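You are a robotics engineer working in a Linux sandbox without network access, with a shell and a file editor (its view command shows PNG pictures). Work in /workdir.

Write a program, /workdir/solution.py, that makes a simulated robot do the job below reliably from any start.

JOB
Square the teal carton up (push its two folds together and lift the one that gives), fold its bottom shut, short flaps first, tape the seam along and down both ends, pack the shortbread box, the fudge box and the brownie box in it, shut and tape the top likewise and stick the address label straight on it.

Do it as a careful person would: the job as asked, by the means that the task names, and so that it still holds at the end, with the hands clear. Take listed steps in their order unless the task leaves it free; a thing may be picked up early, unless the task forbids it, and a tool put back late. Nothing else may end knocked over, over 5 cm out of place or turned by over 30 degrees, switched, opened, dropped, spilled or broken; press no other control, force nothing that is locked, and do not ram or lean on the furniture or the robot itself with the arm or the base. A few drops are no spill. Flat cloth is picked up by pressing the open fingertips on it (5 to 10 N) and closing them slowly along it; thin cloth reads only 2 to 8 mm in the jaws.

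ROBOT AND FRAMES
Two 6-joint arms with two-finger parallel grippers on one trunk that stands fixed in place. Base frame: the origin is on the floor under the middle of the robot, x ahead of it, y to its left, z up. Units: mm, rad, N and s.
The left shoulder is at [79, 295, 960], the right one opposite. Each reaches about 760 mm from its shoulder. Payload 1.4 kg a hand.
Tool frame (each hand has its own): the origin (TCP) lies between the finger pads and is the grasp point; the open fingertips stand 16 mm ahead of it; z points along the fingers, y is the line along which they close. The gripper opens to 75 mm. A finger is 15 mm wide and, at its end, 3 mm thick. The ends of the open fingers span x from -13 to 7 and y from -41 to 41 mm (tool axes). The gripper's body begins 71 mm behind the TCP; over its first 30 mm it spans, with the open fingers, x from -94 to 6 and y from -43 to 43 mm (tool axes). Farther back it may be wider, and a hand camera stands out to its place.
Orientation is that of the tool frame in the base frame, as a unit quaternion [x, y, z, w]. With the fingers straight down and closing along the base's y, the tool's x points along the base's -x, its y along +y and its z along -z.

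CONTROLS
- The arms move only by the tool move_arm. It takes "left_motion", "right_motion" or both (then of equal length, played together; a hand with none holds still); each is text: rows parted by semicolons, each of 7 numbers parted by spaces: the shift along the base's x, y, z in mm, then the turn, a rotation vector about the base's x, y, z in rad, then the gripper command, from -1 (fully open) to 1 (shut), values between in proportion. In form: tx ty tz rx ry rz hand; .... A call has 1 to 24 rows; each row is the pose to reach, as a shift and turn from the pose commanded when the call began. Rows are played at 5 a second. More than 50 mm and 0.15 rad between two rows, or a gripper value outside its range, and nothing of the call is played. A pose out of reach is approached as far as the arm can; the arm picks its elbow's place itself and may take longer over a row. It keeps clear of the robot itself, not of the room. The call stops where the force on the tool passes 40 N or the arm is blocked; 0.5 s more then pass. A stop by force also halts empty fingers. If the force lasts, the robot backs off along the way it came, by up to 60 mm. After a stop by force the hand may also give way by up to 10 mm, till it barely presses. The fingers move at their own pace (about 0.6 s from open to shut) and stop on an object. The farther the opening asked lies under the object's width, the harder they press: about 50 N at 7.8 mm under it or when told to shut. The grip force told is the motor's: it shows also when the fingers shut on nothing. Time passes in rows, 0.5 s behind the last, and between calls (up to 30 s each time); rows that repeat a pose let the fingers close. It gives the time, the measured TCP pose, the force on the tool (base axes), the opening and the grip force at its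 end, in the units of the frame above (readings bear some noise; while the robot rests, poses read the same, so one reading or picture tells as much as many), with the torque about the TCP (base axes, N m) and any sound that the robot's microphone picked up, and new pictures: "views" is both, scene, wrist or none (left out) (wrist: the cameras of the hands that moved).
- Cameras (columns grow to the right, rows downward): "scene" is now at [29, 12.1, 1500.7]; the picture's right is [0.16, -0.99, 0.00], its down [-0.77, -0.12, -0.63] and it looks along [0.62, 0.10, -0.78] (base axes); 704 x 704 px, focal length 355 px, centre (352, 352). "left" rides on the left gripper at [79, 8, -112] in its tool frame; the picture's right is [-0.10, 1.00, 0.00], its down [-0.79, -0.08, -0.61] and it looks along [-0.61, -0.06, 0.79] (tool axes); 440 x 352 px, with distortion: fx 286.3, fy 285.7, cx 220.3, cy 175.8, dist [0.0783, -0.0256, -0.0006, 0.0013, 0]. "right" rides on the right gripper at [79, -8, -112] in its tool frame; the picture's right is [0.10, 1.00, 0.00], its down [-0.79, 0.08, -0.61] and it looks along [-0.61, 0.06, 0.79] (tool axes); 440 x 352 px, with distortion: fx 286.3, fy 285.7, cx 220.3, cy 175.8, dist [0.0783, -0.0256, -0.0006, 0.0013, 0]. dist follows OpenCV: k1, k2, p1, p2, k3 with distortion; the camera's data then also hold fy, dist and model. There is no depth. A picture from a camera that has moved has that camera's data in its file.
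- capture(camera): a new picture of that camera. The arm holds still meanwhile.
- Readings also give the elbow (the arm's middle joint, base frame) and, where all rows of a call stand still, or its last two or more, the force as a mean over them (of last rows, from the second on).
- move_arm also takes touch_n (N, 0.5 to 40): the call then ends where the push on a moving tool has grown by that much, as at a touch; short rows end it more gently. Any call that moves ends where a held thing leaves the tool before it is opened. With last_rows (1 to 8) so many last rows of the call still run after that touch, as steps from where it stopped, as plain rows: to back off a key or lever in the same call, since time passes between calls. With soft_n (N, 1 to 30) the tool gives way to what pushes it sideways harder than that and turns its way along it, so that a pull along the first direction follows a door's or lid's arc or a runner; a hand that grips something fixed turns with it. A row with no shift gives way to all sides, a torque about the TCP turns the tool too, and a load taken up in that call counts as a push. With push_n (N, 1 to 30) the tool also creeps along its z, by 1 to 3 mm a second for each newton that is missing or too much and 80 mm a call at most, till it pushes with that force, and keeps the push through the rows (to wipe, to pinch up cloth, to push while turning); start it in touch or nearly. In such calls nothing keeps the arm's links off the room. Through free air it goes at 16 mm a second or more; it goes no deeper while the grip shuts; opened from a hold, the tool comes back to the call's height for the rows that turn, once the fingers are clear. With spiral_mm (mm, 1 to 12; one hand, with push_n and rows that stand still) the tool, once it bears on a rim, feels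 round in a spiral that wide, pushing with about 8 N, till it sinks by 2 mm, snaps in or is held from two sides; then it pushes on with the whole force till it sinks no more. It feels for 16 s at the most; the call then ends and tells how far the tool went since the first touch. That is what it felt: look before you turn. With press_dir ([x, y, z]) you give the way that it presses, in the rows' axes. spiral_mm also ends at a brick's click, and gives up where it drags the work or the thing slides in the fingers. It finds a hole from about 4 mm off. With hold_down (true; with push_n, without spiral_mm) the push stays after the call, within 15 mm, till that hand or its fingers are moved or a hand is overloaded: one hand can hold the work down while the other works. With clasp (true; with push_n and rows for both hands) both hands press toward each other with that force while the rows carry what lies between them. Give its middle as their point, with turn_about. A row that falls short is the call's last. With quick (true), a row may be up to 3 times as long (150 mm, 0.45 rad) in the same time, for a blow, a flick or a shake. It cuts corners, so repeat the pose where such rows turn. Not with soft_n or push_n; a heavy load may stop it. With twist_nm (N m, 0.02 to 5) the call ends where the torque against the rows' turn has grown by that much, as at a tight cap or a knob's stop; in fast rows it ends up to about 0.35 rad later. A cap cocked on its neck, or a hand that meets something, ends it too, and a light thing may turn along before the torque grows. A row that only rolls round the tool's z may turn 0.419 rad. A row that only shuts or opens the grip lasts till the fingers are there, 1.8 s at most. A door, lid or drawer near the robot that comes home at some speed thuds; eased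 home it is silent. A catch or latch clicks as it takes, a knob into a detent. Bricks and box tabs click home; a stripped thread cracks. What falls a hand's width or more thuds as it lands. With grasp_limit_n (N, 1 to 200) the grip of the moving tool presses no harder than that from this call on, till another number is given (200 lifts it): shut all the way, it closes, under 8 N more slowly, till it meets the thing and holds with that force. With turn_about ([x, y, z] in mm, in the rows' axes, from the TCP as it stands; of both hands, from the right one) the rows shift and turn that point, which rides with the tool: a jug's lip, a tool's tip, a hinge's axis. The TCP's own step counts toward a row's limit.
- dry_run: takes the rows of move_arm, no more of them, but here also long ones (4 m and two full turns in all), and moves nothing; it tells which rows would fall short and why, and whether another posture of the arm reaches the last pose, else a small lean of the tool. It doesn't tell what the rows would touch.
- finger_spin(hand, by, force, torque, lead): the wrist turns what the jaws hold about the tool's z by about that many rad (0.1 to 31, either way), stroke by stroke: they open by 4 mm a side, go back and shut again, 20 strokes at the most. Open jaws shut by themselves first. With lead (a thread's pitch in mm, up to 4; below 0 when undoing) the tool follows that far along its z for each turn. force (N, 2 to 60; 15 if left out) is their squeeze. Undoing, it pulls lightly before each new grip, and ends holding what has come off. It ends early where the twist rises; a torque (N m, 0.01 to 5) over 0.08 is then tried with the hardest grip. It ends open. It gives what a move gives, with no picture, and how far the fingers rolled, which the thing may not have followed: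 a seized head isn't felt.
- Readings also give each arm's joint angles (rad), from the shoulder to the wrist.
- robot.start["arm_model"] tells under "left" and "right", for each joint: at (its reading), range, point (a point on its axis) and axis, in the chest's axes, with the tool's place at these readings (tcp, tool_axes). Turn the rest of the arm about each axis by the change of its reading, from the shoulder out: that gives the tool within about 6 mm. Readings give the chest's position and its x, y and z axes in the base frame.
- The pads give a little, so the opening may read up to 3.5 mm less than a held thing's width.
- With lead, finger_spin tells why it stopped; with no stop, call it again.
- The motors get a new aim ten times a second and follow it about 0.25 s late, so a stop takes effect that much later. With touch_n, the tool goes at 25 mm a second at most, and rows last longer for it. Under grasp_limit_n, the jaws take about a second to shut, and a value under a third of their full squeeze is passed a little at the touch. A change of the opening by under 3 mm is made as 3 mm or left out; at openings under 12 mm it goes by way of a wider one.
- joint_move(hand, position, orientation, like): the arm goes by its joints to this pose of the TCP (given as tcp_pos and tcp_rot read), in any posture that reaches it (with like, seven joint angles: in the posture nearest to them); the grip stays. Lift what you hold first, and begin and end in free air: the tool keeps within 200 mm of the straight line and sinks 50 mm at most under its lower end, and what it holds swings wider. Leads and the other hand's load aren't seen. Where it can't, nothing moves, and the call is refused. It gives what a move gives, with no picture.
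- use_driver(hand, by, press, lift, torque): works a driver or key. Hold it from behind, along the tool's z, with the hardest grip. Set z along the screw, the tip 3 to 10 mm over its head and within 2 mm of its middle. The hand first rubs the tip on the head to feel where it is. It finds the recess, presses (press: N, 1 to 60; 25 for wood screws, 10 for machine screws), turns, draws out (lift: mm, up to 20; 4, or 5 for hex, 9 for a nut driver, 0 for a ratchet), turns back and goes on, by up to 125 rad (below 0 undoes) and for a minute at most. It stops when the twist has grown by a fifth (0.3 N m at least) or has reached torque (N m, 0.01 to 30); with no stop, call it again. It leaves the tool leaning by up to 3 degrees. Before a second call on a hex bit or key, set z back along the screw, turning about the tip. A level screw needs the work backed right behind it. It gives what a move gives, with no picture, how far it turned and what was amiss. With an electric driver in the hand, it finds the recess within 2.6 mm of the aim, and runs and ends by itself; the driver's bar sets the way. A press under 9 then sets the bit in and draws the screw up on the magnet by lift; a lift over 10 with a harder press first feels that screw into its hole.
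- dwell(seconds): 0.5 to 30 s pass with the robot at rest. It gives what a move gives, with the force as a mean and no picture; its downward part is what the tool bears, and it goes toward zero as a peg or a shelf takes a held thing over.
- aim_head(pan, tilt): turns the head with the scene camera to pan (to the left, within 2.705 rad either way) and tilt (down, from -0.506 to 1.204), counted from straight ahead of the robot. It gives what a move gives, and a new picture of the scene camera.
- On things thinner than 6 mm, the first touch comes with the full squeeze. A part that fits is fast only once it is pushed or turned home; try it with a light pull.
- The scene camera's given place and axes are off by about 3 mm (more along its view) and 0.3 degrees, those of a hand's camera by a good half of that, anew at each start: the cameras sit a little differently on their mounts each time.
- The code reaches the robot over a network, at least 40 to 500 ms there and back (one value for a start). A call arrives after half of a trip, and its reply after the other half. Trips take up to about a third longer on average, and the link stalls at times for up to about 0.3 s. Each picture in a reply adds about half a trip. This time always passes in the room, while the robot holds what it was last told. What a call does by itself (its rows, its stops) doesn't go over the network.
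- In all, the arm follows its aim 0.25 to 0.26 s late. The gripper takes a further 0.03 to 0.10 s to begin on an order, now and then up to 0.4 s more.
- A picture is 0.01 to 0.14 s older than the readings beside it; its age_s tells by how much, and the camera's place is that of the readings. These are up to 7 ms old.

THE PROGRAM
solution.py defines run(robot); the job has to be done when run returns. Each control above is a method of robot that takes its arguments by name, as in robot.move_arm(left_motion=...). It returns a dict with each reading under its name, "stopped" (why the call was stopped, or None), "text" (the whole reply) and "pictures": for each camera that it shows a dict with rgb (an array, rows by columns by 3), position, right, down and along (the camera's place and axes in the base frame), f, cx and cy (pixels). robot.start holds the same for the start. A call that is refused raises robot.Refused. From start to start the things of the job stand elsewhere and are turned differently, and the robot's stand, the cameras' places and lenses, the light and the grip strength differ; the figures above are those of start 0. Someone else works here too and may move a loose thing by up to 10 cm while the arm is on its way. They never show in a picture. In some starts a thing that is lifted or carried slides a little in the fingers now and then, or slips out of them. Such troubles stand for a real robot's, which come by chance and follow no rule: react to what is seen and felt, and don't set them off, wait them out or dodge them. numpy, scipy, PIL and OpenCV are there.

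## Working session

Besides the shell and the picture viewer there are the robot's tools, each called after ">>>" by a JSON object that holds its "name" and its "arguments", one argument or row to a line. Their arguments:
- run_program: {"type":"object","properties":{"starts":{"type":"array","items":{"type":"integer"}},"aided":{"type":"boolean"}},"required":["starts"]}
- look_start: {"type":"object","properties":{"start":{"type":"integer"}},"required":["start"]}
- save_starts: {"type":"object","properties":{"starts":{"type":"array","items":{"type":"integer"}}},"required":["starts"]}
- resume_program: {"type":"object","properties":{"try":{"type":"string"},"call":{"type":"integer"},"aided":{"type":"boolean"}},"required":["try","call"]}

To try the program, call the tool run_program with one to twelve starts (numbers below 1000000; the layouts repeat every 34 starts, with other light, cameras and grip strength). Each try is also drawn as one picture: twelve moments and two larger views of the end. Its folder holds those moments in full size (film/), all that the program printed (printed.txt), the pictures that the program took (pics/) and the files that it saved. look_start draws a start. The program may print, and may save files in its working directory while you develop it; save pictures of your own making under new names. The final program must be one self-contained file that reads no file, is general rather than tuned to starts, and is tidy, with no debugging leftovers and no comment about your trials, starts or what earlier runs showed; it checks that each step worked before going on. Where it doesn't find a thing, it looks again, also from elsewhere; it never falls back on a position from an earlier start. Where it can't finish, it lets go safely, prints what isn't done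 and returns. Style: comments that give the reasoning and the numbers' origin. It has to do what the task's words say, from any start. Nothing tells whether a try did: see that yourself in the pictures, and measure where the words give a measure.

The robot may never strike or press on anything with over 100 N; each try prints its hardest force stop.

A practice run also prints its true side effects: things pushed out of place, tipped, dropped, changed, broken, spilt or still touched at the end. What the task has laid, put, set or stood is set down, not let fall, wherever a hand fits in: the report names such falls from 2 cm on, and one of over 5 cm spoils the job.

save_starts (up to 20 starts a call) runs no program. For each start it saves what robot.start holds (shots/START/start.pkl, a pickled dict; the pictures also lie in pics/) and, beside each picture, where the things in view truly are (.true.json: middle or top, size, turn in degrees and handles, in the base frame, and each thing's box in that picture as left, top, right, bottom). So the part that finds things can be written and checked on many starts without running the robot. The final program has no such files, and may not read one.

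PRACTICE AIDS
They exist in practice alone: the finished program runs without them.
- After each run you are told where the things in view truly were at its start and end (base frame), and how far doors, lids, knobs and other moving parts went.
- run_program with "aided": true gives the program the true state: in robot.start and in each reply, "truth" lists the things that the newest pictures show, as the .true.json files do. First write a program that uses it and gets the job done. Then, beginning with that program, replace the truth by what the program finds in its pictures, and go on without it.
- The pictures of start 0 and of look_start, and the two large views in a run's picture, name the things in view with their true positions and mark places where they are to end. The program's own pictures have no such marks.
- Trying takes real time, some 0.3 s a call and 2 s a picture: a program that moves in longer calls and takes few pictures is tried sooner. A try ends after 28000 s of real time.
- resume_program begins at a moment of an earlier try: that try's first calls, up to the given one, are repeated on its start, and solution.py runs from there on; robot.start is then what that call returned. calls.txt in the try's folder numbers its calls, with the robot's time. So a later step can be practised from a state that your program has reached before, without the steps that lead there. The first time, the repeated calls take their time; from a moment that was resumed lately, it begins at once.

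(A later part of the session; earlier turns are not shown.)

```bash
cd /workdir; cat v2/b_arms.py; cat v2/c_things.py
```

```text
# ------------------------------------------------------------------ motion
# The joints are springs with dry friction. Both were measured from the readings:
# a row is commanded beyond its aim by the friction's lag and by the deflection
# that makes the wanted force, so forces need no sensor.

STIFFNESS = vec(80, 80, 80, 10, 10, 10)  # N m / rad
LAG = vec(4.5, 13, 10, 11, 9, 8) / 1000  # rad


class Short(Trouble):
    """A row was not played to its end."""


class Key:
    """A pose to pass, the jaws' opening there, and the force (N) and torque (N m) to exert.

    weight (N) is what the hand carries besides, at centre in the tool's axes.
    """

    weight, centre = 0.0, ZERO

    def __init__(self, p, R, width=0.0, force=ZERO, torque=ZERO, weight=0.0, centre=ZERO):
        self.p, self.R, self.width = vec(p), R, float(width)
        self.force, self.torque, self.weight, self.centre = vec(force), vec(torque), weight, centre

    def load(self):
        lift = self.weight * Z
        return np.concatenate([self.force + lift, self.torque + cross(self.R @ self.centre, lift) / 1000])

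    def but(self, shift=ZERO, **changes):
        return Key(**{**vars(self), 'p': self.p + shift, **changes})

    def towards(self, other, part):
        mix = {k: v + (getattr(other, k) - v) * part for k, v in vars(self).items() if k != 'R'}
        return Key(R=from_vector(to_vector(other.R @ self.R.T) * part) @ self.R, **mix)


def solve(hand, keys):
    """Joint angles at the keys, those to command for the keys' forces, and the room left to the limits."""
    q, room = inverse(hand, vec([k.p for k in keys]), vec([k.R for k in keys]))
    load = vec([k.load() for k in keys])
    if not load.any():
        return q, q, room
    aim = q + (jacobian(hand, q) @ load[..., None])[..., 0] / STIFFNESS
    # The elbow must not be commanded through the stretched posture, at 0.24 rad.
    limit = np.minimum(np.minimum(aim - RANGE[:, 0], RANGE[:, 1] - aim).min(-1), aim[:, 2] - 0.35)
    return q, aim, np.minimum(room, limit)


class Arms:
    """Both arms, moved in true poses: the readings are corrected by the joints' zero errors."""

    def __init__(self, robot):
        self.robot = robot
        self.reading = dict(robot.start)
        self.zero = {h: np.zeros(6) for h in HANDS}
        self.bias = {h: np.zeros(6) for h in HANDS}
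        self.commanded, self.goal, self.drift = {}, {}, {}
        for hand in HANDS:
            self.restart(hand, self.opening(hand))

    def restart(self, hand, width):
        """Take the measured pose as the commanded one, as the robot does after a stop."""
        R = Rotation.from_quat(self.reading[hand + '_tcp_rot']).as_matrix()
        self.commanded[hand] = vec(self.reading[hand + '_tcp_pos']), R
        self.goal[hand] = Key(*self.pose(hand), width)
        self.drift[hand] = np.zeros(6)

    def note(self, reply):
        self.reading.update(reply)
        return reply

    def read_joints(self, hand):
        j, s = self.reading[hand + '_joint angles'], SIDE[hand]
        return vec(-s * j[0], j[1], j[3], j[4], s * (j[5] - np.pi / 2), -s * j[6])

    def joints(self, hand):
        return self.read_joints(hand) + self.zero[hand]

    def pose(self, hand):
        return forward(hand, self.joints(hand))

    def opening(self, hand):
        return self.reading[hand + '_grip_width']

    def push(self, hand):
        """The force at the fingertips, from how far the joints are sprung; the wrist's tell it best."""
        q, aim, _ = solve(hand, [self.goal[hand]])
        torque = STIFFNESS * (aim[0] - self.joints(hand))
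        doubt = STIFFNESS * LAG
        return np.linalg.lstsq(jacobian(hand, q[0])[:, :3] / doubt[:, None], torque / doubt, rcond=None)[0]

    def wait(self, seconds):
        self.note(self.robot.dwell(seconds=seconds))

    def rows(self, hand, keys):
        """TCP poses to command for the keys, and which way each joint's friction then acts."""
        q, aim, room = solve(hand, [self.goal[hand]] + keys)
        if room[1:].min() < min(room[0], 0) - 0.02:
            raise Trouble('a pose is out of the %s arm\'s reach' % hand)
        drift = [self.drift[hand]]
        for change in np.diff(q, axis=0):
            drift.append(np.clip(drift[-1] + change / 0.003, -1, 1))
        aim = aim[1:] - self.zero[hand] + self.bias[hand] + vec(drift[1:]) * LAG
        p, R = forward(hand, np.clip(aim, RANGE[:, 0] + 0.01, RANGE[:, 1] - 0.01))
        return p - AHEAD * R[..., 2], R, drift[1:]

    def move(self, step=35.0, options=None, **paths):
        """Take one or both hands through their keys, in step with each other, at most step mm a row."""
        paths = {h: [p] if isinstance(p, Key) else list(p) for h, p in paths.items()}
        count = max(map(len, paths.values()))
        paths = {h: [self.goal[h]] + p + p[-1:] * (count - len(p)) for h, p in paths.items()}
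        pieces = np.ones(count)
        for keys in paths.values():
            for i, (a, b) in enumerate(zip(keys, keys[1:])):
                pieces[i] = max(pieces[i], norm(b.p - a.p) / step, norm(to_vector(b.R @ a.R.T)) * 300 / step,
                                norm(b.force - a.force) / 2.5, abs(b.width - a.width) / 20)
        paths = {h: [a.towards(b, (j + 1) / n) for a, b, n in zip(keys, keys[1:], np.ceil(pieces - 1e-6))
                     for j in range(int(n))] for h, keys in paths.items()}
        rows = {h: list(zip(*self.rows(h, keys), keys)) for h, keys in paths.items()}
        self.keep_within_limits(rows)
        for first in range(0, len(next(iter(rows.values()))), 24):
            self.play({h: r[first:first + 24] for h, r in rows.items()}, options or {})

    def keep_within_limits(self, rows):
        """Halve the rows that would pass move_arm's 50 mm or 0.15 rad."""
        i = 0
        while i < len(next(iter(rows.values()))):
            before = {h: r[i - 1][:2] if i else self.commanded[h] for h, r in rows.items()}
            steps = {h: (r[i][0] - before[h][0], to_vector(r[i][1] @ before[h][1].T)) for h, r in rows.items()}
            if all(norm(shift) < 49 and norm(turn) < 0.148 for shift, turn in steps.values()):
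                i += 1
                continue
            for h, (shift, turn) in steps.items():
                rows[h].insert(i, (before[h][0] + shift / 2, from_vector(turn / 2) @ before[h][1]) + rows[h][i][2:])

    def play(self, rows, options):
        motion = {}
        for hand, part in rows.items():
            p0, R0 = self.commanded[hand]
            lines = [(*(p - p0), *to_vector(R @ R0.T), np.clip(1 - k.width / 37.5, -1, 1)) for p, R, _, k in part]
            motion[hand + '_motion'] = ';'.join(' '.join('%.4f' % v for v in line) for line in lines)
        reply = self.note(self.robot.move_arm(**motion, **options))
        short = re.findall(r'(\w+) hand out of reach.*?row (\d+).*?short by ([\d.]+) mm and ([\d.]+) rad', reply['text'])
        for hand, part in rows.items():
            part = [self.commanded[hand]] + part[:min([int(row) for _, row, *_ in short], default=24)]
            (p0, R0, *_), (p, R, self.drift[hand], self.goal[hand]) = part[-2:]
            # A row that falls short is the call's last, and stays commanded as far as it got.
            turn = to_vector(R0 @ R.T)
            back = min(1, sum((float(mm) + 300 * float(angle)) / (norm(p0 - p) + 300 * norm(turn) + 0.1) for h, _, mm, angle in short if h == hand))
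            self.commanded[hand] = p + back * (p0 - p), from_vector(back * turn) @ R
            if reply['stopped']:
                self.restart(hand, self.goal[hand].width)
        if reply['stopped']:
            raise Trouble(reply['stopped'])
        if short:
            raise Short(next(line for line in reply['text'].splitlines() if 'out of reach' in line))

    def jaws(self, hand, width, **options):
        """Open or shut one hand where it is, and give the fingers time to arrive."""
        self.move(options=options, **{hand: [self.goal[hand].but(width=width)] * 3})

    def settle(self, *hands):
        """In free air, take out what the joints still miss of their goal."""
        for hand in hands:
            miss = solve(hand, [self.goal[hand]])[0][0] - self.joints(hand)
            self.bias[hand] = np.clip(self.bias[hand] + 0.7 * miss, -0.03, 0.03)


# ---------------------------------------------------------------- planning

# The robot's column, plate and shoulders, as large as dry_run shows it to take them, less 8 mm.
BODY = [Block((0, 0, 1200), np.eye(3), (110, 110, 700)), Block((0, 0, 849), np.eye(3), (340, 960, 30))] + [
    Block(shoulder(hand), np.eye(3), (120, 110, 200)) for hand in HANDS]


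def clearance(balls, blocks, spare=0.0):
    """Least gap between the arm and the blocks, sparing the first mm of the fingers."""
    keep = BEHIND >= spare
    gaps = [(b.distance(balls[..., keep, :]) - RADII[keep]).min() for b in blocks]
    # A sheet of card may pass between the balls: then there are some close to both of its faces.
    for sheet in (b for b, gap in zip(blocks, gaps[:]) if b.size[2] < 5 and gap < 16):
        local = (balls - sheet.middle) @ sheet.R
        inset = (sheet.size[:2] / 2 - abs(local[..., :2])).min(-1)
        gaps.append(-np.minimum(*[np.where(abs(local[..., 2] - side) < 9, inset, -99).max(-1) for side in (-9, 9)]).max())
    return min(gaps, default=99.0)


def rate(paths, blocks, work=None, spare=20.0, table=True):
    """Margins (mm) of hands' paths: to joint limits (100 mm a rad), things, the work and each other.

    work(i) gives the blocks that are being handled, as they stand at key i.
    """
    margins, aimed = [], []
    for hand, keys in paths.items():
        q, aim, room = solve(hand, keys)
        width = vec([k.width for k in keys])
        balls = arm_balls(hand, q, width)
        margins += [100 * room.min(), clearance(balls, blocks + BODY)]
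        if table:
            margins.append((balls[..., 2] - RADII - TABLE)[:, BEHIND >= spare].min() + 10)
        if work:
            margins.append(min(clearance(b, work(i), spare) for i, b in enumerate(balls)) + 10)
        # The robot keeps its arms apart by their commanded poses, not by the true ones.
        aimed.append((balls, balls if aim is q else arm_balls(hand, aim, width)))
        # It takes an arm for blocked that stays some 120 mm behind its command.
        margins.append(125 - norm(aimed[-1][1] - balls)[:, 0].max())
    if len(aimed) == 2:
        margins.append(min(arm_gap(a, b) for a, b in zip(*aimed)) - 15)
    return vec(margins)


def merit(margins):
    """A soft minimum, so that every narrow margin counts and none beyond some 40 mm does."""
    return -8 * np.logaddexp.reduce(-np.append(margins, 45) / 8)


def best(margins_of, first, low, high, rounds=250):
    """The numbers within bounds that give the widest margins, by a random climb from a first guess."""
    rng = np.random.default_rng(0)
    low, high = vec(low), vec(high)
    x = np.clip(vec(first), low, high)
    top = merit(margins_of(x))
    for i in range(rounds):
        if top > 33:
            break
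        width = (high - low) * 0.35 * 0.15 ** (i / rounds) * (rng.random(len(x)) < max(0.4, 1.5 / len(x)))
        trial = np.clip(x + width * rng.standard_normal(len(x)), low, high)
        value = merit(margins_of(trial)) if width.any() else top
        if value > top:
            x, top = trial, value
    return x, margins_of(x)


def best_of(margins_of, choices, rounds=80, tried=3):
    """The best of several ways, each given as (way, first guess, low, high); the most promising are refined."""
    choices = sorted(choices, key=lambda choice: -merit(margins_of(choice[0], vec(choice[1]))))
    found = []
    for way, *bounds in choices[:tried]:
        found.append((way, *best(lambda v: margins_of(way, v), *bounds, rounds)))
        if merit(found[-1][2]) > 25:
            break
    return max(found, key=lambda plan: merit(plan[2]))


def route(hand, start, goal, blocks, held=None, other=None):
    """Joint angles along a clear way from one key to another, or None.

    held are balls (tool axes: x, y, z, radius) of what the hand carries, other the balls of the other arm.
    """
    (q0, q1), _, _ = solve(hand, [start, goal])
    radii = RADII if held is None else np.r_[RADII, held[:, 3]]

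    def gaps(q):
        balls = arm_balls(hand, q, np.full(len(q), max(start.width, goal.width)))
        if held is not None:
            p, R = forward(hand, q)
            balls = np.concatenate([balls, p[:, None] + held[:, :3] @ R.transpose(0, 2, 1)], 1)
        d = [balls[..., 2] - TABLE] + [b.distance(balls) for b in blocks + BODY]
        if other is not None:
            d.append((cdist(balls.reshape(-1, 3), other) - RADII).min(1).reshape(len(q), -1) - 15)
        return (np.min(d, 0) - radii).min(1), balls

    def through(vias):
        stops = [q0] + vias + [q1]
        counts = [2 + int(abs((b - a) * (550, 550, 400, 300, 250, 200)).max() / 25) for a, b in zip(stops, stops[1:])]
        q = np.vstack([q0] + [np.linspace(a, b, n)[1:] for a, b, n in zip(stops, stops[1:], counts)])
        gap, balls = gaps(q)
        gone = np.r_[0, np.cumsum(norm(np.diff(balls, axis=0)).max(1))]
        # Near its two ends the way may be as narrow as they are.
        spare = gap - np.minimum(30, np.minimum(gap[0] + 0.15 * gone, gap[-1] + 0.15 * (gone[-1] - gone)) - 3)
        return spare.min(), q, gone, vias, spare.argmin(), np.searchsorted(np.cumsum(vec(counts) - 1), spare.argmin())

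    def near(key, shift):
        q, room = inverse(hand, key.p + shift, key.R)
        return [q] if room > 0.03 else []

    def varied(q, spread, lift):
        q = q + rng.normal(0, spread, 6) - rng.uniform(0, lift) * vec(0, 1, 0, 0, 0, 0)
        return np.clip(q, np.maximum(RANGE[:, 0] + 0.1, (-9, -9, 0.6, -9, -9, -9)), RANGE[:, 1] - 0.1)

    rng = np.random.default_rng(1)
    tries = [[]] + [near(start, h * Z) + near(goal, h * Z) for h in (60, 130)]
    tries += [near(start, -h * start.R[:, 2]) + near(goal, -h * goal.R[:, 2]) for h in (50, 100)]
    found = None
    for i in range(400):
        if i < len(tries):
            vias = tries[i]
        elif i < 70:
            ends = [near(k, rng.normal(0, 35, 3) + rng.uniform(0, 90) * Z - rng.uniform(0, 70) * k.R[:, 2]) for k in (start, goal)]
            vias = ends[0] + [varied((q0 + q1) / 2, 0.25, 0.6)] * (rng.random() < 0.6) + ends[1]
        else:  # the best way so far is bent where it is narrowest
            _, q, _, vias, narrowest, leg = found
            size = rng.uniform(0.03, 0.25)
            vias = vias[:leg] + [varied(q[narrowest], size, size)] + vias[leg:]
            if len(vias) > 1 and rng.random() < len(vias) / 6:
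                del vias[rng.choice([k for k in (leg - 1, leg + 1) if 0 <= k < len(vias)])]
        way = through(vias)
        if found is None or way[0] > found[0]:
            found = way
        if found[0] >= -i / 40:
            break
    return found[1:3] if found[0] > -14 else None


def travel(arms, blocks, held=None, step=42.0, **goals):
    """Take hands through free air to their goals: together where they keep apart, else one by one."""
    held = held or {}

    def balls(hand, key):
        return arm_balls(hand, solve(hand, [key])[0], vec([key.width]))[0]

    def keys(hand, way, count=None):
        q, gone = way
        count = count or 1 + int(gone[-1] / step)
        parts = np.arange(1, count + 1) / count
        p, R = forward(hand, np.column_stack([np.interp(parts * gone[-1], gone, j) for j in q.T]))
        return [arms.goal[hand].towards(goals[hand], f).but(p=a, R=b) for f, a, b in zip(parts, p, R)]

    if len(goals) == 2:
        ways = {h: route(h, arms.goal[h], goals[h], blocks, held.get(h)) for h in HANDS}
        if all(ways.values()) and not held:
            count = 1 + int(max(w[1][-1] for w in ways.values()) / step)
            paths = {h: keys(h, ways[h], count) for h in HANDS}
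            gap = [arm_gap(*([balls(h, paths[h][i])] for h in HANDS)) for i in range(count)]
            if min(gap) > min(40, gap[0] - 3, gap[-1] - 3):
                return arms.move(step=49, **paths)
    for order in (list(goals), list(goals)[::-1])[:len(goals)]:
        now, ways = dict(arms.goal), {}
        for hand in order:
            other = HANDS[hand == 'left']
            ways[hand] = route(hand, now[hand], goals[hand], blocks, held.get(hand), balls(other, now[other]))
            now[hand] = goals[hand]
        if all(ways.values()) and (len(goals) == 1 or arm_gap([balls(order[0], goals[order[0]])], [balls(order[1], arms.goal[order[1]])]) > 15):
            for hand in order:
                arms.move(step=49, **{hand: keys(hand, ways[hand])})
            return None
    raise Trouble('no clear way for the arm')


# ------------------------------------------------------------------ things

LONG, SHORT, CARD, FLAP = 210.0, 150.0, 3.5, 76.0  # the carton's inside, its card and its flaps
RIM = {'long': 50.5, 'short': 47.0}  # the flaps' creases, from the middle of the walls
WALLS = ('front', 'left', 'back', 'right')
BOTTOM, TOP = -1, 1
BOXES = {'shortbread box': (120, 50, 38), 'fudge box': (90, 48, 32), 'brownie box': (75, 52, 36)}
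GUN_WEIGHT, GUN_CENTRE = 4.6, vec(-135, 45, 0)


class Carton:
    """The carton as twelve panels.

    Its own axes are x along the front wall, y toward its top and z toward the back wall; the origin
    is the middle of the front wall's inner face. shear is the angle between front and left wall (near
    zero when flat), flaps[end, wall] how far a flap is folded in. It rests on the table after so many
    quarter turns about x: lying, bottom up, lying on its back wall, upright.
    """

    def __init__(self, x, y, yaw, turns=0, shear=rad(2), flaps=None):
        self.x, self.y, self.yaw, self.turns, self.shear = x, y, yaw, turns, shear
        self.flaps = dict(flaps or {(end, wall): 0.0 for end in (BOTTOM, TOP) for wall in WALLS})

    def but(self, **changes):
        return Carton(**{**vars(self), **changes})

    @property
    def R(self):
        return spin(2, self.yaw) @ spin(0, -self.turns * np.pi / 2)

    @property
    def origin(self):
        height = (CARD, RIM['long'] + FLAP, CARD + SHORT * np.sin(self.shear), RIM['long'] + CARD / 2)[self.turns]
        return vec(self.x, self.y, TABLE + height)

    @property
    def rise(self):
        """From the front wall to the back wall, in the carton's own axes."""
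        return SHORT * vec(np.cos(self.shear), 0, np.sin(self.shear))

    @property
    def middle(self):
        return self.at(*self.rise / 2)

    def at(self, *local):
        return self.origin + self.R @ vec(local)

    def moved_to(self, middle):
        x, y = vec(self.x, self.y) + middle[:2] - self.middle[:2]
        return self.but(x=x, y=y)

    def own_panels(self):
        up = self.rise / SHORT
        side = cross(up, Y)
        walls = {'front': (ZERO, -Z), 'back': (self.rise, Z),
                 'left': (self.rise / 2 - LONG / 2 * X, side), 'right': (self.rise / 2 + LONG / 2 * X, -side)}
        panels = {}
        for wall, (inner, out) in walls.items():
            width, rim = (LONG, RIM['long']) if wall in ('front', 'back') else (SHORT, RIM['short'])
            middle = inner + out * CARD / 2
            panels[wall] = Block(middle, axes(out, y=Y), (width + CARD, 2 * rim, CARD))
            for end in (BOTTOM, TOP):
                c, s = np.cos(self.flaps[end, wall]), np.sin(self.flaps[end, wall])
                along = end * c * Y - s * out
                R = axes(c * out + end * s * Y, y=along)
                panels[end, wall] = Block(middle + end * rim * Y + along * FLAP / 2, R, (width - 6, FLAP, CARD))
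        return panels

    def panels(self):
        origin, R = self.origin, self.R
        return {name: b.placed(origin, R) for name, b in self.own_panels().items()}

    def blocks(self):
        return list(self.panels().values())

    def body(self):
        """The walls and what they enclose, as one block."""
        return Block(self.middle, self.R, (LONG + 2 * CARD, 2 * RIM['long'] + CARD, SHORT + 2 * CARD))


def upper_end(c):
    return BOTTOM if c.turns == 1 else TOP


def flat_at(x, y, yaw):
    return Carton(0, 0, yaw).moved_to(vec(x, y))


def box_at(name, x, y, yaw):
    return Block((x, y, TABLE + BOXES[name][2] / 2), spin(2, yaw), BOXES[name])


# The gun's own axes: x from handle to nose, y toward the side with the roll, z off the table
# when it lies there; the origin is the middle of its roller.
HANDLE = Block((-235, 29, 0), np.eye(3), (120, 22, 32))
GUN = [HANDLE, Block((-113, 58, 0), np.eye(3), (104, 104, 58)), Block((-30, 16, 0), np.eye(3), (84, 56, 58))]


def gun_at(x, y, yaw):
    """The roller and axes of the gun lying with its centre of gravity at x, y."""
    return vec(x, y, TABLE + 29) - spin(2, yaw) @ GUN_CENTRE, spin(2, yaw)


def label_at(x, y, yaw):
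    """The label on its feeder, whose edge it overhangs by 20 mm toward -x."""
    return Block((x, y, TABLE + 75), spin(2, yaw), (90, 56, 0.3))


def tray_at(x, y, yaw, height=16):
    """The wooden tray of another job, to the left."""
    return Block((x, y, TABLE + height / 2), spin(2, yaw), (260, 190, height))


def solid(name, place):
    """The blocks that a thing at its place takes up."""
    if name in BOXES:
        return [box_at(name, *place)]
    if name == 'tape gun':
        return [block.placed(*gun_at(*place)) for block in GUN]
    if name == 'label':
        label = label_at(*place)
        return [Block(label.at(38, 0, -37.5), label.R, (118, 120, 75)), label]
    return [tray_at(*place, 105)]  # with the biscuits that stand on it


DEPTH = 400.0  # of the free part of the table; behind it the leaflets lean back


def leaflets(edge):
    return Block((edge + DEPTH + 60, 0, TABLE + 130), spin(1, rad(23)), (10, 2000, 290))
```

```bash
cd /workdir; cat v2/e_steps.py
```

```text
# ------------------------------------------------------------ squaring up

def flap_hand(c, dip, skew, side):
    """The right hand pointing along the back wall's bottom flap when that is raised by dip.

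    Its camera is on the right, unless the carton is turned so far left that the wrist can't roll there.
    """
    along = c.R @ vec(0, np.cos(dip), -np.sin(dip))
    return axes(along * np.cos(skew) - c.R[:, 0] * np.sin(skew), x=c.R[:, 0] * side)


def lower_finger(p, R, width, force=ZERO):
    """The key that puts the tip of the lower finger at p."""
    return Key(p + R[:, 1] * np.sign(R[2, 1]) * width / 2, R, width, force)


PRY_X = -75.0  # along the back wall's flap, from its middle: here the front wall's flap lies flat beneath it, 5 mm lower
GRIP_X, GRIP_REACH = -10.0, 25.0


def crease(c, x=GRIP_X):
    return c.at(*(c.rise + (x, -RIM['long'], CARD / 2)))


def raised(c, dip):
    """Unit vectors out along the back wall's bottom flap, and off its outer face."""
    return c.R @ vec(0, -np.cos(dip), np.sin(dip)), c.R @ vec(0, np.sin(dip), np.cos(dip))


def flap_edge(c, angle, x=PRY_X):
    out, off = raised(c, angle)
    return crease(c, x) + FLAP * out - CARD / 2 * off


def flap_key(c, dip, skew, side, x=GRIP_X, reach=GRIP_REACH, width=0.0):
    return Key(crease(c, x) + reach * raised(c, dip)[0], flap_hand(c, dip, skew, side), width)


def pick_flap_keys(c, v, side):
    """The left hand holds the flat carton down; the right wedges the upper flap's edge up, bends it and takes it."""
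    turn, dip, lift, x, y = v
    z = heading(turn, dip)
    hold = Key(c.at(x, y, CARD), axes(z, y=cross(Z, z)), 75)
    R = flap_hand(c, lift, 0, side)
    right = [lower_finger(flap_edge(c, 0) + 12 * c.R[:, 1] + 60 * Z, R, PRY_WIDTH)]
    for angle, over in ((0, 6), (rad(27), 20)):
        right.append(lower_finger(flap_edge(c, angle) + over * R[:, 2], R, PRY_WIDTH, 6 * raised(c, lift)[1]))
    right += [flap_key(c, angle, 0, side, PRY_X, 55).but(torque=-LONG_NM * c.R[:, 0]) for angle in (lift, rad(60))]
    right += [flap_key(c, lift, 0, side, PRY_X, reach, 44) for reach in (55, 84)]
    return {'left': [hold.but(60 * Z)] + [hold.but(force=-HOLD_N * Z - 2 * c.R[:, 1])] * 6, 'right': right}


def entry_keys(c, lift, skew, side):
    """The jaws slide over the raised flap, and close in as they near the table."""
    way = (RAISED, 92, 50), (RAISED, 68, 50), (lift, 48, 38), (lift, GRIP_REACH, 16)
    return [flap_key(c, angle, skew, side, reach=reach, width=width).but(R=flap_hand(c, lift, skew, side)) for angle, reach, width in way]


RAISED = rad(34)
HOLD_N = 16.0
PRY_WIDTH = 36.0
LONG_NM = 0.4


def swing_stages(c, v):
    """The carton as the left fold is pushed toward the right one and that rises."""
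    return [c.but(x=c.x + shift[0], y=c.y + shift[1], shear=shear) for shear in rad(np.arange(4, 105, 10))
            for shift in [c.R @ vec(v[5], v[6], 0) * np.clip(shear / rad(80) - 0.3, 0, 1)]]


def swing_keys(c, v, side):
    turn, dip0, dip1, lift, skew = v[:5]
    left, right = [], []
    for now in swing_stages(c, v):
        wall = c.R @ now.rise / SHORT
        push = (5 - 1.1 * now.shear) * cross(c.R[:, 1], wall)
        z = heading(turn, dip0 + (dip1 - dip0) * min(1, now.shear / rad(80)))
        left.append(Key(now.at(-LONG / 2, -20, 0) + 28 * wall - 5 * unit(push), axes(z, x=cross(z, Z)), 0, push))
        key = flap_key(now, lift, skew, side)
        right.append(key.but(force=-push, torque=cross(left[-1].p - key.p, -push) / 1000))
    return {'left': left, 'right': right}


def overbend_stages(c):
    return [c.but(shear=s) for s in np.linspace(c.shear, rad(135), 4)]


def overbend_keys(c, lift, skew, side):
    keys = []
    for now in overbend_stages(c):
        key, force = flap_key(now, lift, skew, side), -5 * Z - c.R[:, 0] * (now.shear < rad(125))
        keys.append(key.but(force=force, torque=cross(now.at(-70, -RIM['long'], 0) - key.p, force) / 1000))
    return keys


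def with_flap(c, dip):
    return c.but(flaps={**c.flaps, (BOTTOM, 'back'): -dip})


def camera_side(c):
    return 1 if inverse('right', crease(c), flap_hand(c, rad(55), 0, 1))[1] > 0.15 else -1


def plan_pry(c, things):
    def margins(v):
        keys = pick_flap_keys(c, v, camera_side(c))
        return np.r_[rate(keys, things, table=False), 45 - v[4] / 3, 25 + v[3] / 4, 90 - 85 * v[2], 30 * v[1]]
    v, margin = best(margins, [*rad([-65, 70, 45]), 20, 10], [*rad([-110, 42, 35]), -30, -20], [*rad([-20, 85, 55]), 80, 45])
    return pick_flap_keys(c, v, camera_side(c)), v[2], margin


def plan_swing(c, things):
    side = camera_side(c)

    def margins(v):
        stages = swing_stages(c, v)
        keys = {h: k[::2] for h, k in swing_keys(c, v, side).items()}
        bent = overbend_stages(stages[-1])
        walls = np.vstack([s.panels()[name].corners() for s in bent[1::2] for name in ('left', (TOP, 'left'), (BOTTOM, 'left'))])
        return np.r_[rate(keys, things, lambda i: [stages[2 * i].panels()[n] for n in ('left', (BOTTOM, 'left'), (BOTTOM, 'front'))], 35),
                     rate({'right': entry_keys(c, *v[3:5], side)[:1] + overbend_keys(stages[-1], *v[3:5], side)[1::2]}, things),
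                     min(b.distance(walls).min() for b in things), v[5] - 25, 50 - abs(v[6]) / 2]
    swing, margin = best(margins, [*rad([-70, 70, 42, 35, 0]), 70, 0], [*rad([-100, 38, 28, 28, -30]), 0, 0], [*rad([-35, 85, 70, 50, 30]), 100, 40])
    return swing, side, margin


# ------------------------------------------------------------- standing up

def hanging(c, key):
    """Corners of a carton held by its flap, in the tool's axes."""
    return (np.vstack([b.corners() for b in c.blocks()]) - key.p) @ key.R


def stand_keys(c, key, to, dip, skew, side):
    """Half a turn of the wrist swings the carton from lying to hanging by its flap, with that end up."""
    flap = with_flap(to, 0.7 * dip).panels()[BOTTOM, 'back']
    along = -flap.R[:, 1]
    R = axes(along * np.cos(skew) - to.R[:, 0] * np.sin(skew), x=to.R[:, 0] * side)
    end = Key(flap.at(0, GRIP_REACH - FLAP / 2, 0) + GRIP_X * to.R[:, 0], R)
    corners = np.vstack([hanging(with_flap(c, dip), key), hanging(with_flap(c, dip - rad(25)), key)])
    q0, q1 = solve('right', [key, end])[0]
    keys = [key.but(25 * Z)]
    for part in np.linspace(0, 1, 9):
        R = forward('right', q0 + (q1 - q0) * part)[1]
        p = key.p + (end.p - key.p) * part
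        p[2] = TABLE + 20 - (corners @ R[2]).min()
        keys.append(Key(p, R, 0, Z))
    return keys + [end.but(force=-2 * Z)], corners


# ------------------------------------------------------------ turning over

CLASP = 7.0  # N; the carton weighs 1 N, and still swivels freely between two fingertips at this force
PIVOT = vec(0, 0, -50)  # where the short walls are clasped, from their middle in the carton's own axes


def clasp_key(c, hand, pivot, v):
    """A corner of the shut fingertips on the short wall on the hand's own side."""
    turn, dip, roll = v[:3] if hand == 'left' else v[3:]
    inward = SIDE[hand] * c.R[:, 0]
    z = heading(azimuth(inward) + turn, dip)
    R = axes(z, y=cross(Z, z)) @ spin(2, roll)
    return Key(pivot - (LONG / 2 + CARD) * inward + R @ (np.clip(inward @ R * 3, -1, 1) * (7, 3, 0)), R, 0, CLASP * inward)


def lay_down_keys(c, to, v):
    """Lifted between two fingertips near its front wall, the carton tilts onto its back wall by its own weight.

    The edge on which it tilts is 180 mm from the fingertips, and hardly leaves the table.
    """
    start, end = [now.middle + now.R @ PIVOT for now in (c, to)]
    over = vec(*(end - 30 * cross(Z, to.R[:, 0]))[:2], TABLE + 192)
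    paths = {}
    for hand in HANDS:
        keys = [clasp_key(now, hand, p, v) for now, p in ((c, start), (to, over), (to, end - 3 * Z))]
        first, last = [[k.but(-gap * unit(k.force), force=ZERO) for gap in (25, 0)] for k in keys[::2]]
        paths[hand] = first + [keys[0], keys[1].but(weight=0.5), keys[2]] + last[::-1]
    return paths


def plan_lay_down(c, to, things):
    # The ends of the carton sweep discs about the fingertips, which the hands keep off.
    def margins(_, v):
        keys = {h: [k[i] for i in (0, 2, 3, 4, 6)] for h, k in lay_down_keys(c, to, v).items()}
        middles = (keys['left'][i].p / 2 + keys['right'][i].p / 2 for i in range(5))
        swept = [[Block(m, spin(2, now.yaw), (LONG + 2 * CARD, 300, 300))] for m, now in zip(middles, (c, c, to, to, to))]
        slant = [abs(k[1].R[:, :2].T @ unit(k[1].force)).min() for k in keys.values()]
        return np.r_[rate(keys, things, swept.__getitem__, 30), 150 * min(slant)]
    firsts = [[0.3, 0.55, 0, -1.0, 0.65, roll] for roll in (0.4, 1.0, 1.6)]
    _, v, margin = best_of(margins, [(None, first, [-0.7, 0.2, -1.8, -1.4, 0.2, -1.8], [0.7, 1.0, 1.8, 0.3, 1.2, 1.8]) for first in firsts], 150)
    return lay_down_keys(c, to, v), margin


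def upright_keys(c, to, name, v, side):
    """A lying carton is taken by its upper flap, turned just above the table and stood on it.

    A level hand would have its wrist on the robot's plate, so it begins with a part of the turn.
    """
    aside, skew, begun = v
    grip = grip_key(c, name, c.flaps[name], 44, aside, skew, side)
    corners = np.vstack([b.corners() for b in c.blocks()]) - c.middle
    keys = []
    for part in np.linspace(begun, 1, 7):
        turn = from_vector(part * to_vector(to.R @ c.R.T))
        middle = vec(*(c.middle + part * (to.middle - c.middle))[:2], TABLE + 14 - (corners @ turn[2]).min())
        keys.append(Key(middle + turn @ (grip.p - c.middle), turn @ grip.R, weight=1.0, centre=(c.middle - grip.p) @ grip.R))
    first, last = grip.but(R=keys[0].R, width=50), keys[-1].but(-14 * Z, weight=0, width=30)
    return [first.but(-55 * grip.R[:, 2]), first, first.but(8 * Z, width=0)] + keys + [last.but(width=0, force=-1.5 * Z), last, last.but(-60 * last.R[:, 2])]


def plan_upright(c, to, things):
    name = TOP, 'front'
    others = [[b for panel, b in now.panels().items() if panel != name] for now in (c, to)]

    def margins(way, v):
        keys = upright_keys(c, to, name, v, way[1])
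        return np.r_[rate({way[0]: keys[:2] + keys[-2:]}, things, lambda i: others[i // 2], 30), rate({way[0]: keys[3:10:2]}, things), 45 - 100 * v[2]]
    ranges = [([aside * s, -skew * s, 0.15], [-50, min(0, -1.1 * s), 0], [50, max(0, -1.1 * s), 0.24]) for s in (1, -1) for aside, skew in ((20, 0.6), (0, 0.9))]
    (hand, side), v, margin = best_of(margins, [((h, s), *r) for h in HANDS for s in (1, -1) for r in ranges], 50)
    return hand, upright_keys(c, to, name, v, side), margin, v


# ---------------------------------------------------------------- folding

def long_walls(c):
    """Of a standing carton, the wall toward the robot and the one away from it."""
    return ('front', 'back') if c.turns == 1 else ('back', 'front')


def folded(c, walls, angle):
    return c.but(flaps={**c.flaps, **{(upper_end(c), wall): angle for wall in walls}})


def on_flap(c, wall, angle, reach, aside):
    """A point on the outer face of an upper flap that is folded by angle, and the face's normal."""
    flap = folded(c, [wall], angle).panels()[upper_end(c), wall]
    across = c.R[:, 0] if wall in ('front', 'back') else cross(Z, c.R[:, 0])
    return flap.at(0, reach - FLAP / 2, CARD / 2) + aside * across, flap.R[:, 2]


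def grip_key(c, name, angle, reach, aside, skew, side):
    """The fingers on both faces of a flap that is folded by angle, pointing at its crease."""
    flap = c.but(flaps={**c.flaps, name: angle}).panels()[name]
    across, along = flap.R[:, 0], flap.R[:, 1]
    R = axes(across * np.sin(skew) - along * np.cos(skew), x=across * side)
    return Key(flap.at(aside, reach - FLAP / 2, 0), R)


def bend_keys(c, wall, v, side):
    """A flap is bent by turning the hand that grips it: that puts no sideways force on the light carton."""
    aside, skew, end = v
    name, short = (upper_end(c), wall), wall in HANDS
    keys = [grip_key(c, name, angle, 52, aside, skew, side) for angle in np.linspace(c.flaps[name], end, 6)]
    hinge = unit(cross(*[c.but(flaps={**c.flaps, name: a}).panels()[name].R[:, 1] for a in (0, 1)]))
    rest = grip_key(c, name, 0.58 * end, 52, aside, skew, side)
    # Enough weight is put on the wall below for the crease's torque not to tip the carton.
    down, wall_top = -(2.5 if short else 5) * Z, c.panels()[wall].middle
    torque = (SHORT_NM if short else LONG_NM) * hinge
    return ([keys[0].but(-55 * keys[0].R[:, 2], width=40), keys[0].but(width=40), keys[0]]
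            + [k.but(force=down, torque=torque + (not short) * cross(wall_top - k.p, down) / 1000) for k in keys[1:]]
            + [rest, rest.but(width=30), rest.but(-55 * rest.R[:, 2], width=30)])


def plan_bend(c, wall, things, rounds=80):
    others = [b for name, b in c.panels().items() if name != (upper_end(c), wall)]
    if wall in HANDS:
        ranges = [([-30 * skew, skew, rad(48)], [-30, -0.9, rad(42)], [30, 0.9, rad(60)]) for skew in (-0.6, 0, 0.6)]
    else:  # a long flap is taken by a corner, so that the hand stays beyond the carton's end
        ranges = [([81 * s, -skew * s, rad(76)], [81 * s, min(-0.7 * s, -1.6 * s), rad(73)], [81 * s, max(-0.7 * s, -1.6 * s), rad(77)])
                  for s in (1, -1) for skew in (0.9, 1.4)]

    def margins(way, v):
        keys = bend_keys(c, wall, v, way[1])
        return np.r_[rate({way[0]: [keys[i] for i in (0, 1, 5, 7)]}, things, lambda i: others, 30), (v[2] - rad(25)) * 80]
    (hand, side), v, margin = best_of(margins, [((h, s), *r) for h in HANDS for s in (1, -1) for r in ranges], rounds)
    return hand, bend_keys(c, wall, v, side), margin, v


SHORT_NM = 0.25
LEVER = 55.0
OVERBENT = rad(142)  # a flap springs back to 0.6 of the angle at which it was held


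def short_key(c, hand, angle, push, v, lever=LEVER):
    """A fingertip on the short flap on the hand's own side."""
    turn0, turn1, dip0, dip1, roll, aside = v[:6] if hand == 'left' else v[6:]
    inward, part = SIDE[hand] * c.R[:, 0], np.clip((angle - rad(30)) / (OVERBENT - rad(30)), 0, 1)
    p, normal = on_flap(c, hand, angle, lever, aside)
    z = heading(azimuth(inward) + SIDE[hand] * (turn0 + (turn1 - turn0) * part), dip0 + (dip1 - dip0) * part)
    R = axes(z, x=-inward) @ spin(2, SIDE[hand] * roll)
    # The flap trails the aim, and a push that leans toward the crease would slide the tip there.
    return Key(p + R @ (np.clip(normal @ R * 3, -1, 1) * (7, 3, 0)), R, 0, -push * on_flap(c, hand, angle - rad(18), lever, aside)[1])


def short_state(c, hand, tip):
    """How far a short flap is folded if this fingertip lies on it, and how far from the crease that is."""
    inward = SIDE[hand] * c.R[:, 0]
    offset = tip - c.middle + (LONG + CARD) / 2 * inward - RIM['short'] * Z
    return np.arctan2(offset @ inward, offset[2]) + 5 / LEVER, np.hypot(offset @ inward, offset[2])


def plan_short(c, things, rounds=300):
    """Both short flaps are pushed in at once, so that the light carton stays where it is."""
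    fixed = [b for name, b in c.panels().items() if name in HANDS or name in ((upper_end(c), 'front'), (upper_end(c), 'back'))]

    def margins(_, v):
        keys = {h: [short_key(c, h, a, SHORT_NM * 1000 / LEVER, v) for a in (rad(30), rad(70), rad(105), OVERBENT)] for h in HANDS}
        return rate(keys, things, lambda i: fixed, 15)
    low, high = [-0.5, -0.5, rad(35), rad(62), -0.5, -48] * 2, [1.2, 1.5, rad(70), rad(88), 1.7, 10] * 2
    firsts = [[0.3, 0.3, rad(48), rad(68), roll, -25 * roll] * 2 for roll in (0, 0.7, 1.4)]
    return best_of(margins, [(None, first, low, high) for first in firsts], rounds)[1:]


def drag_keys(c, to, wall, v, side):
    """A standing carton is drawn to another place by one of its upper flaps."""
    name = upper_end(c), wall
    stages = [c.but(yaw=c.yaw + (to.yaw - c.yaw) * part).moved_to(c.middle + (to.middle - c.middle) * part) for part in np.linspace(0, 1, 5)]
    keys = [grip_key(now, name, c.flaps[name], 40, *v, side) for now in stages]
    first, last = keys[0].but(width=40), keys[-1].but(width=30)
    return [first.but(-65 * first.R[:, 2]), first, keys[0]] + [k.but(5 * Z) for k in keys] + [keys[-1], last, last.but(-65 * last.R[:, 2])], stages


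def plan_drag(c, to, things, rounds=40):
    def margins(way, v):
        hand, wall, side = way
        keys, stages = drag_keys(c, to, wall, v, side)
        others = [[b for name, b in now.panels().items() if name != (upper_end(c), wall)] for now in stages[::4]]
        return rate({hand: [keys[i] for i in (0, 1, -2, -1)]}, things, lambda i: others[i // 2], 30)
    ways = [(h, w, s) for h in HANDS for w in WALLS for s in (1, -1) if abs(c.flaps[upper_end(c), w]) < rad(50)]
    (hand, wall, side), v, margin = best_of(margins, [(way, [0, 0], [-25, -0.7], [25, 0.7]) for way in ways], rounds)
    return hand, drag_keys(c, to, wall, v, side)[0], margin, v
```

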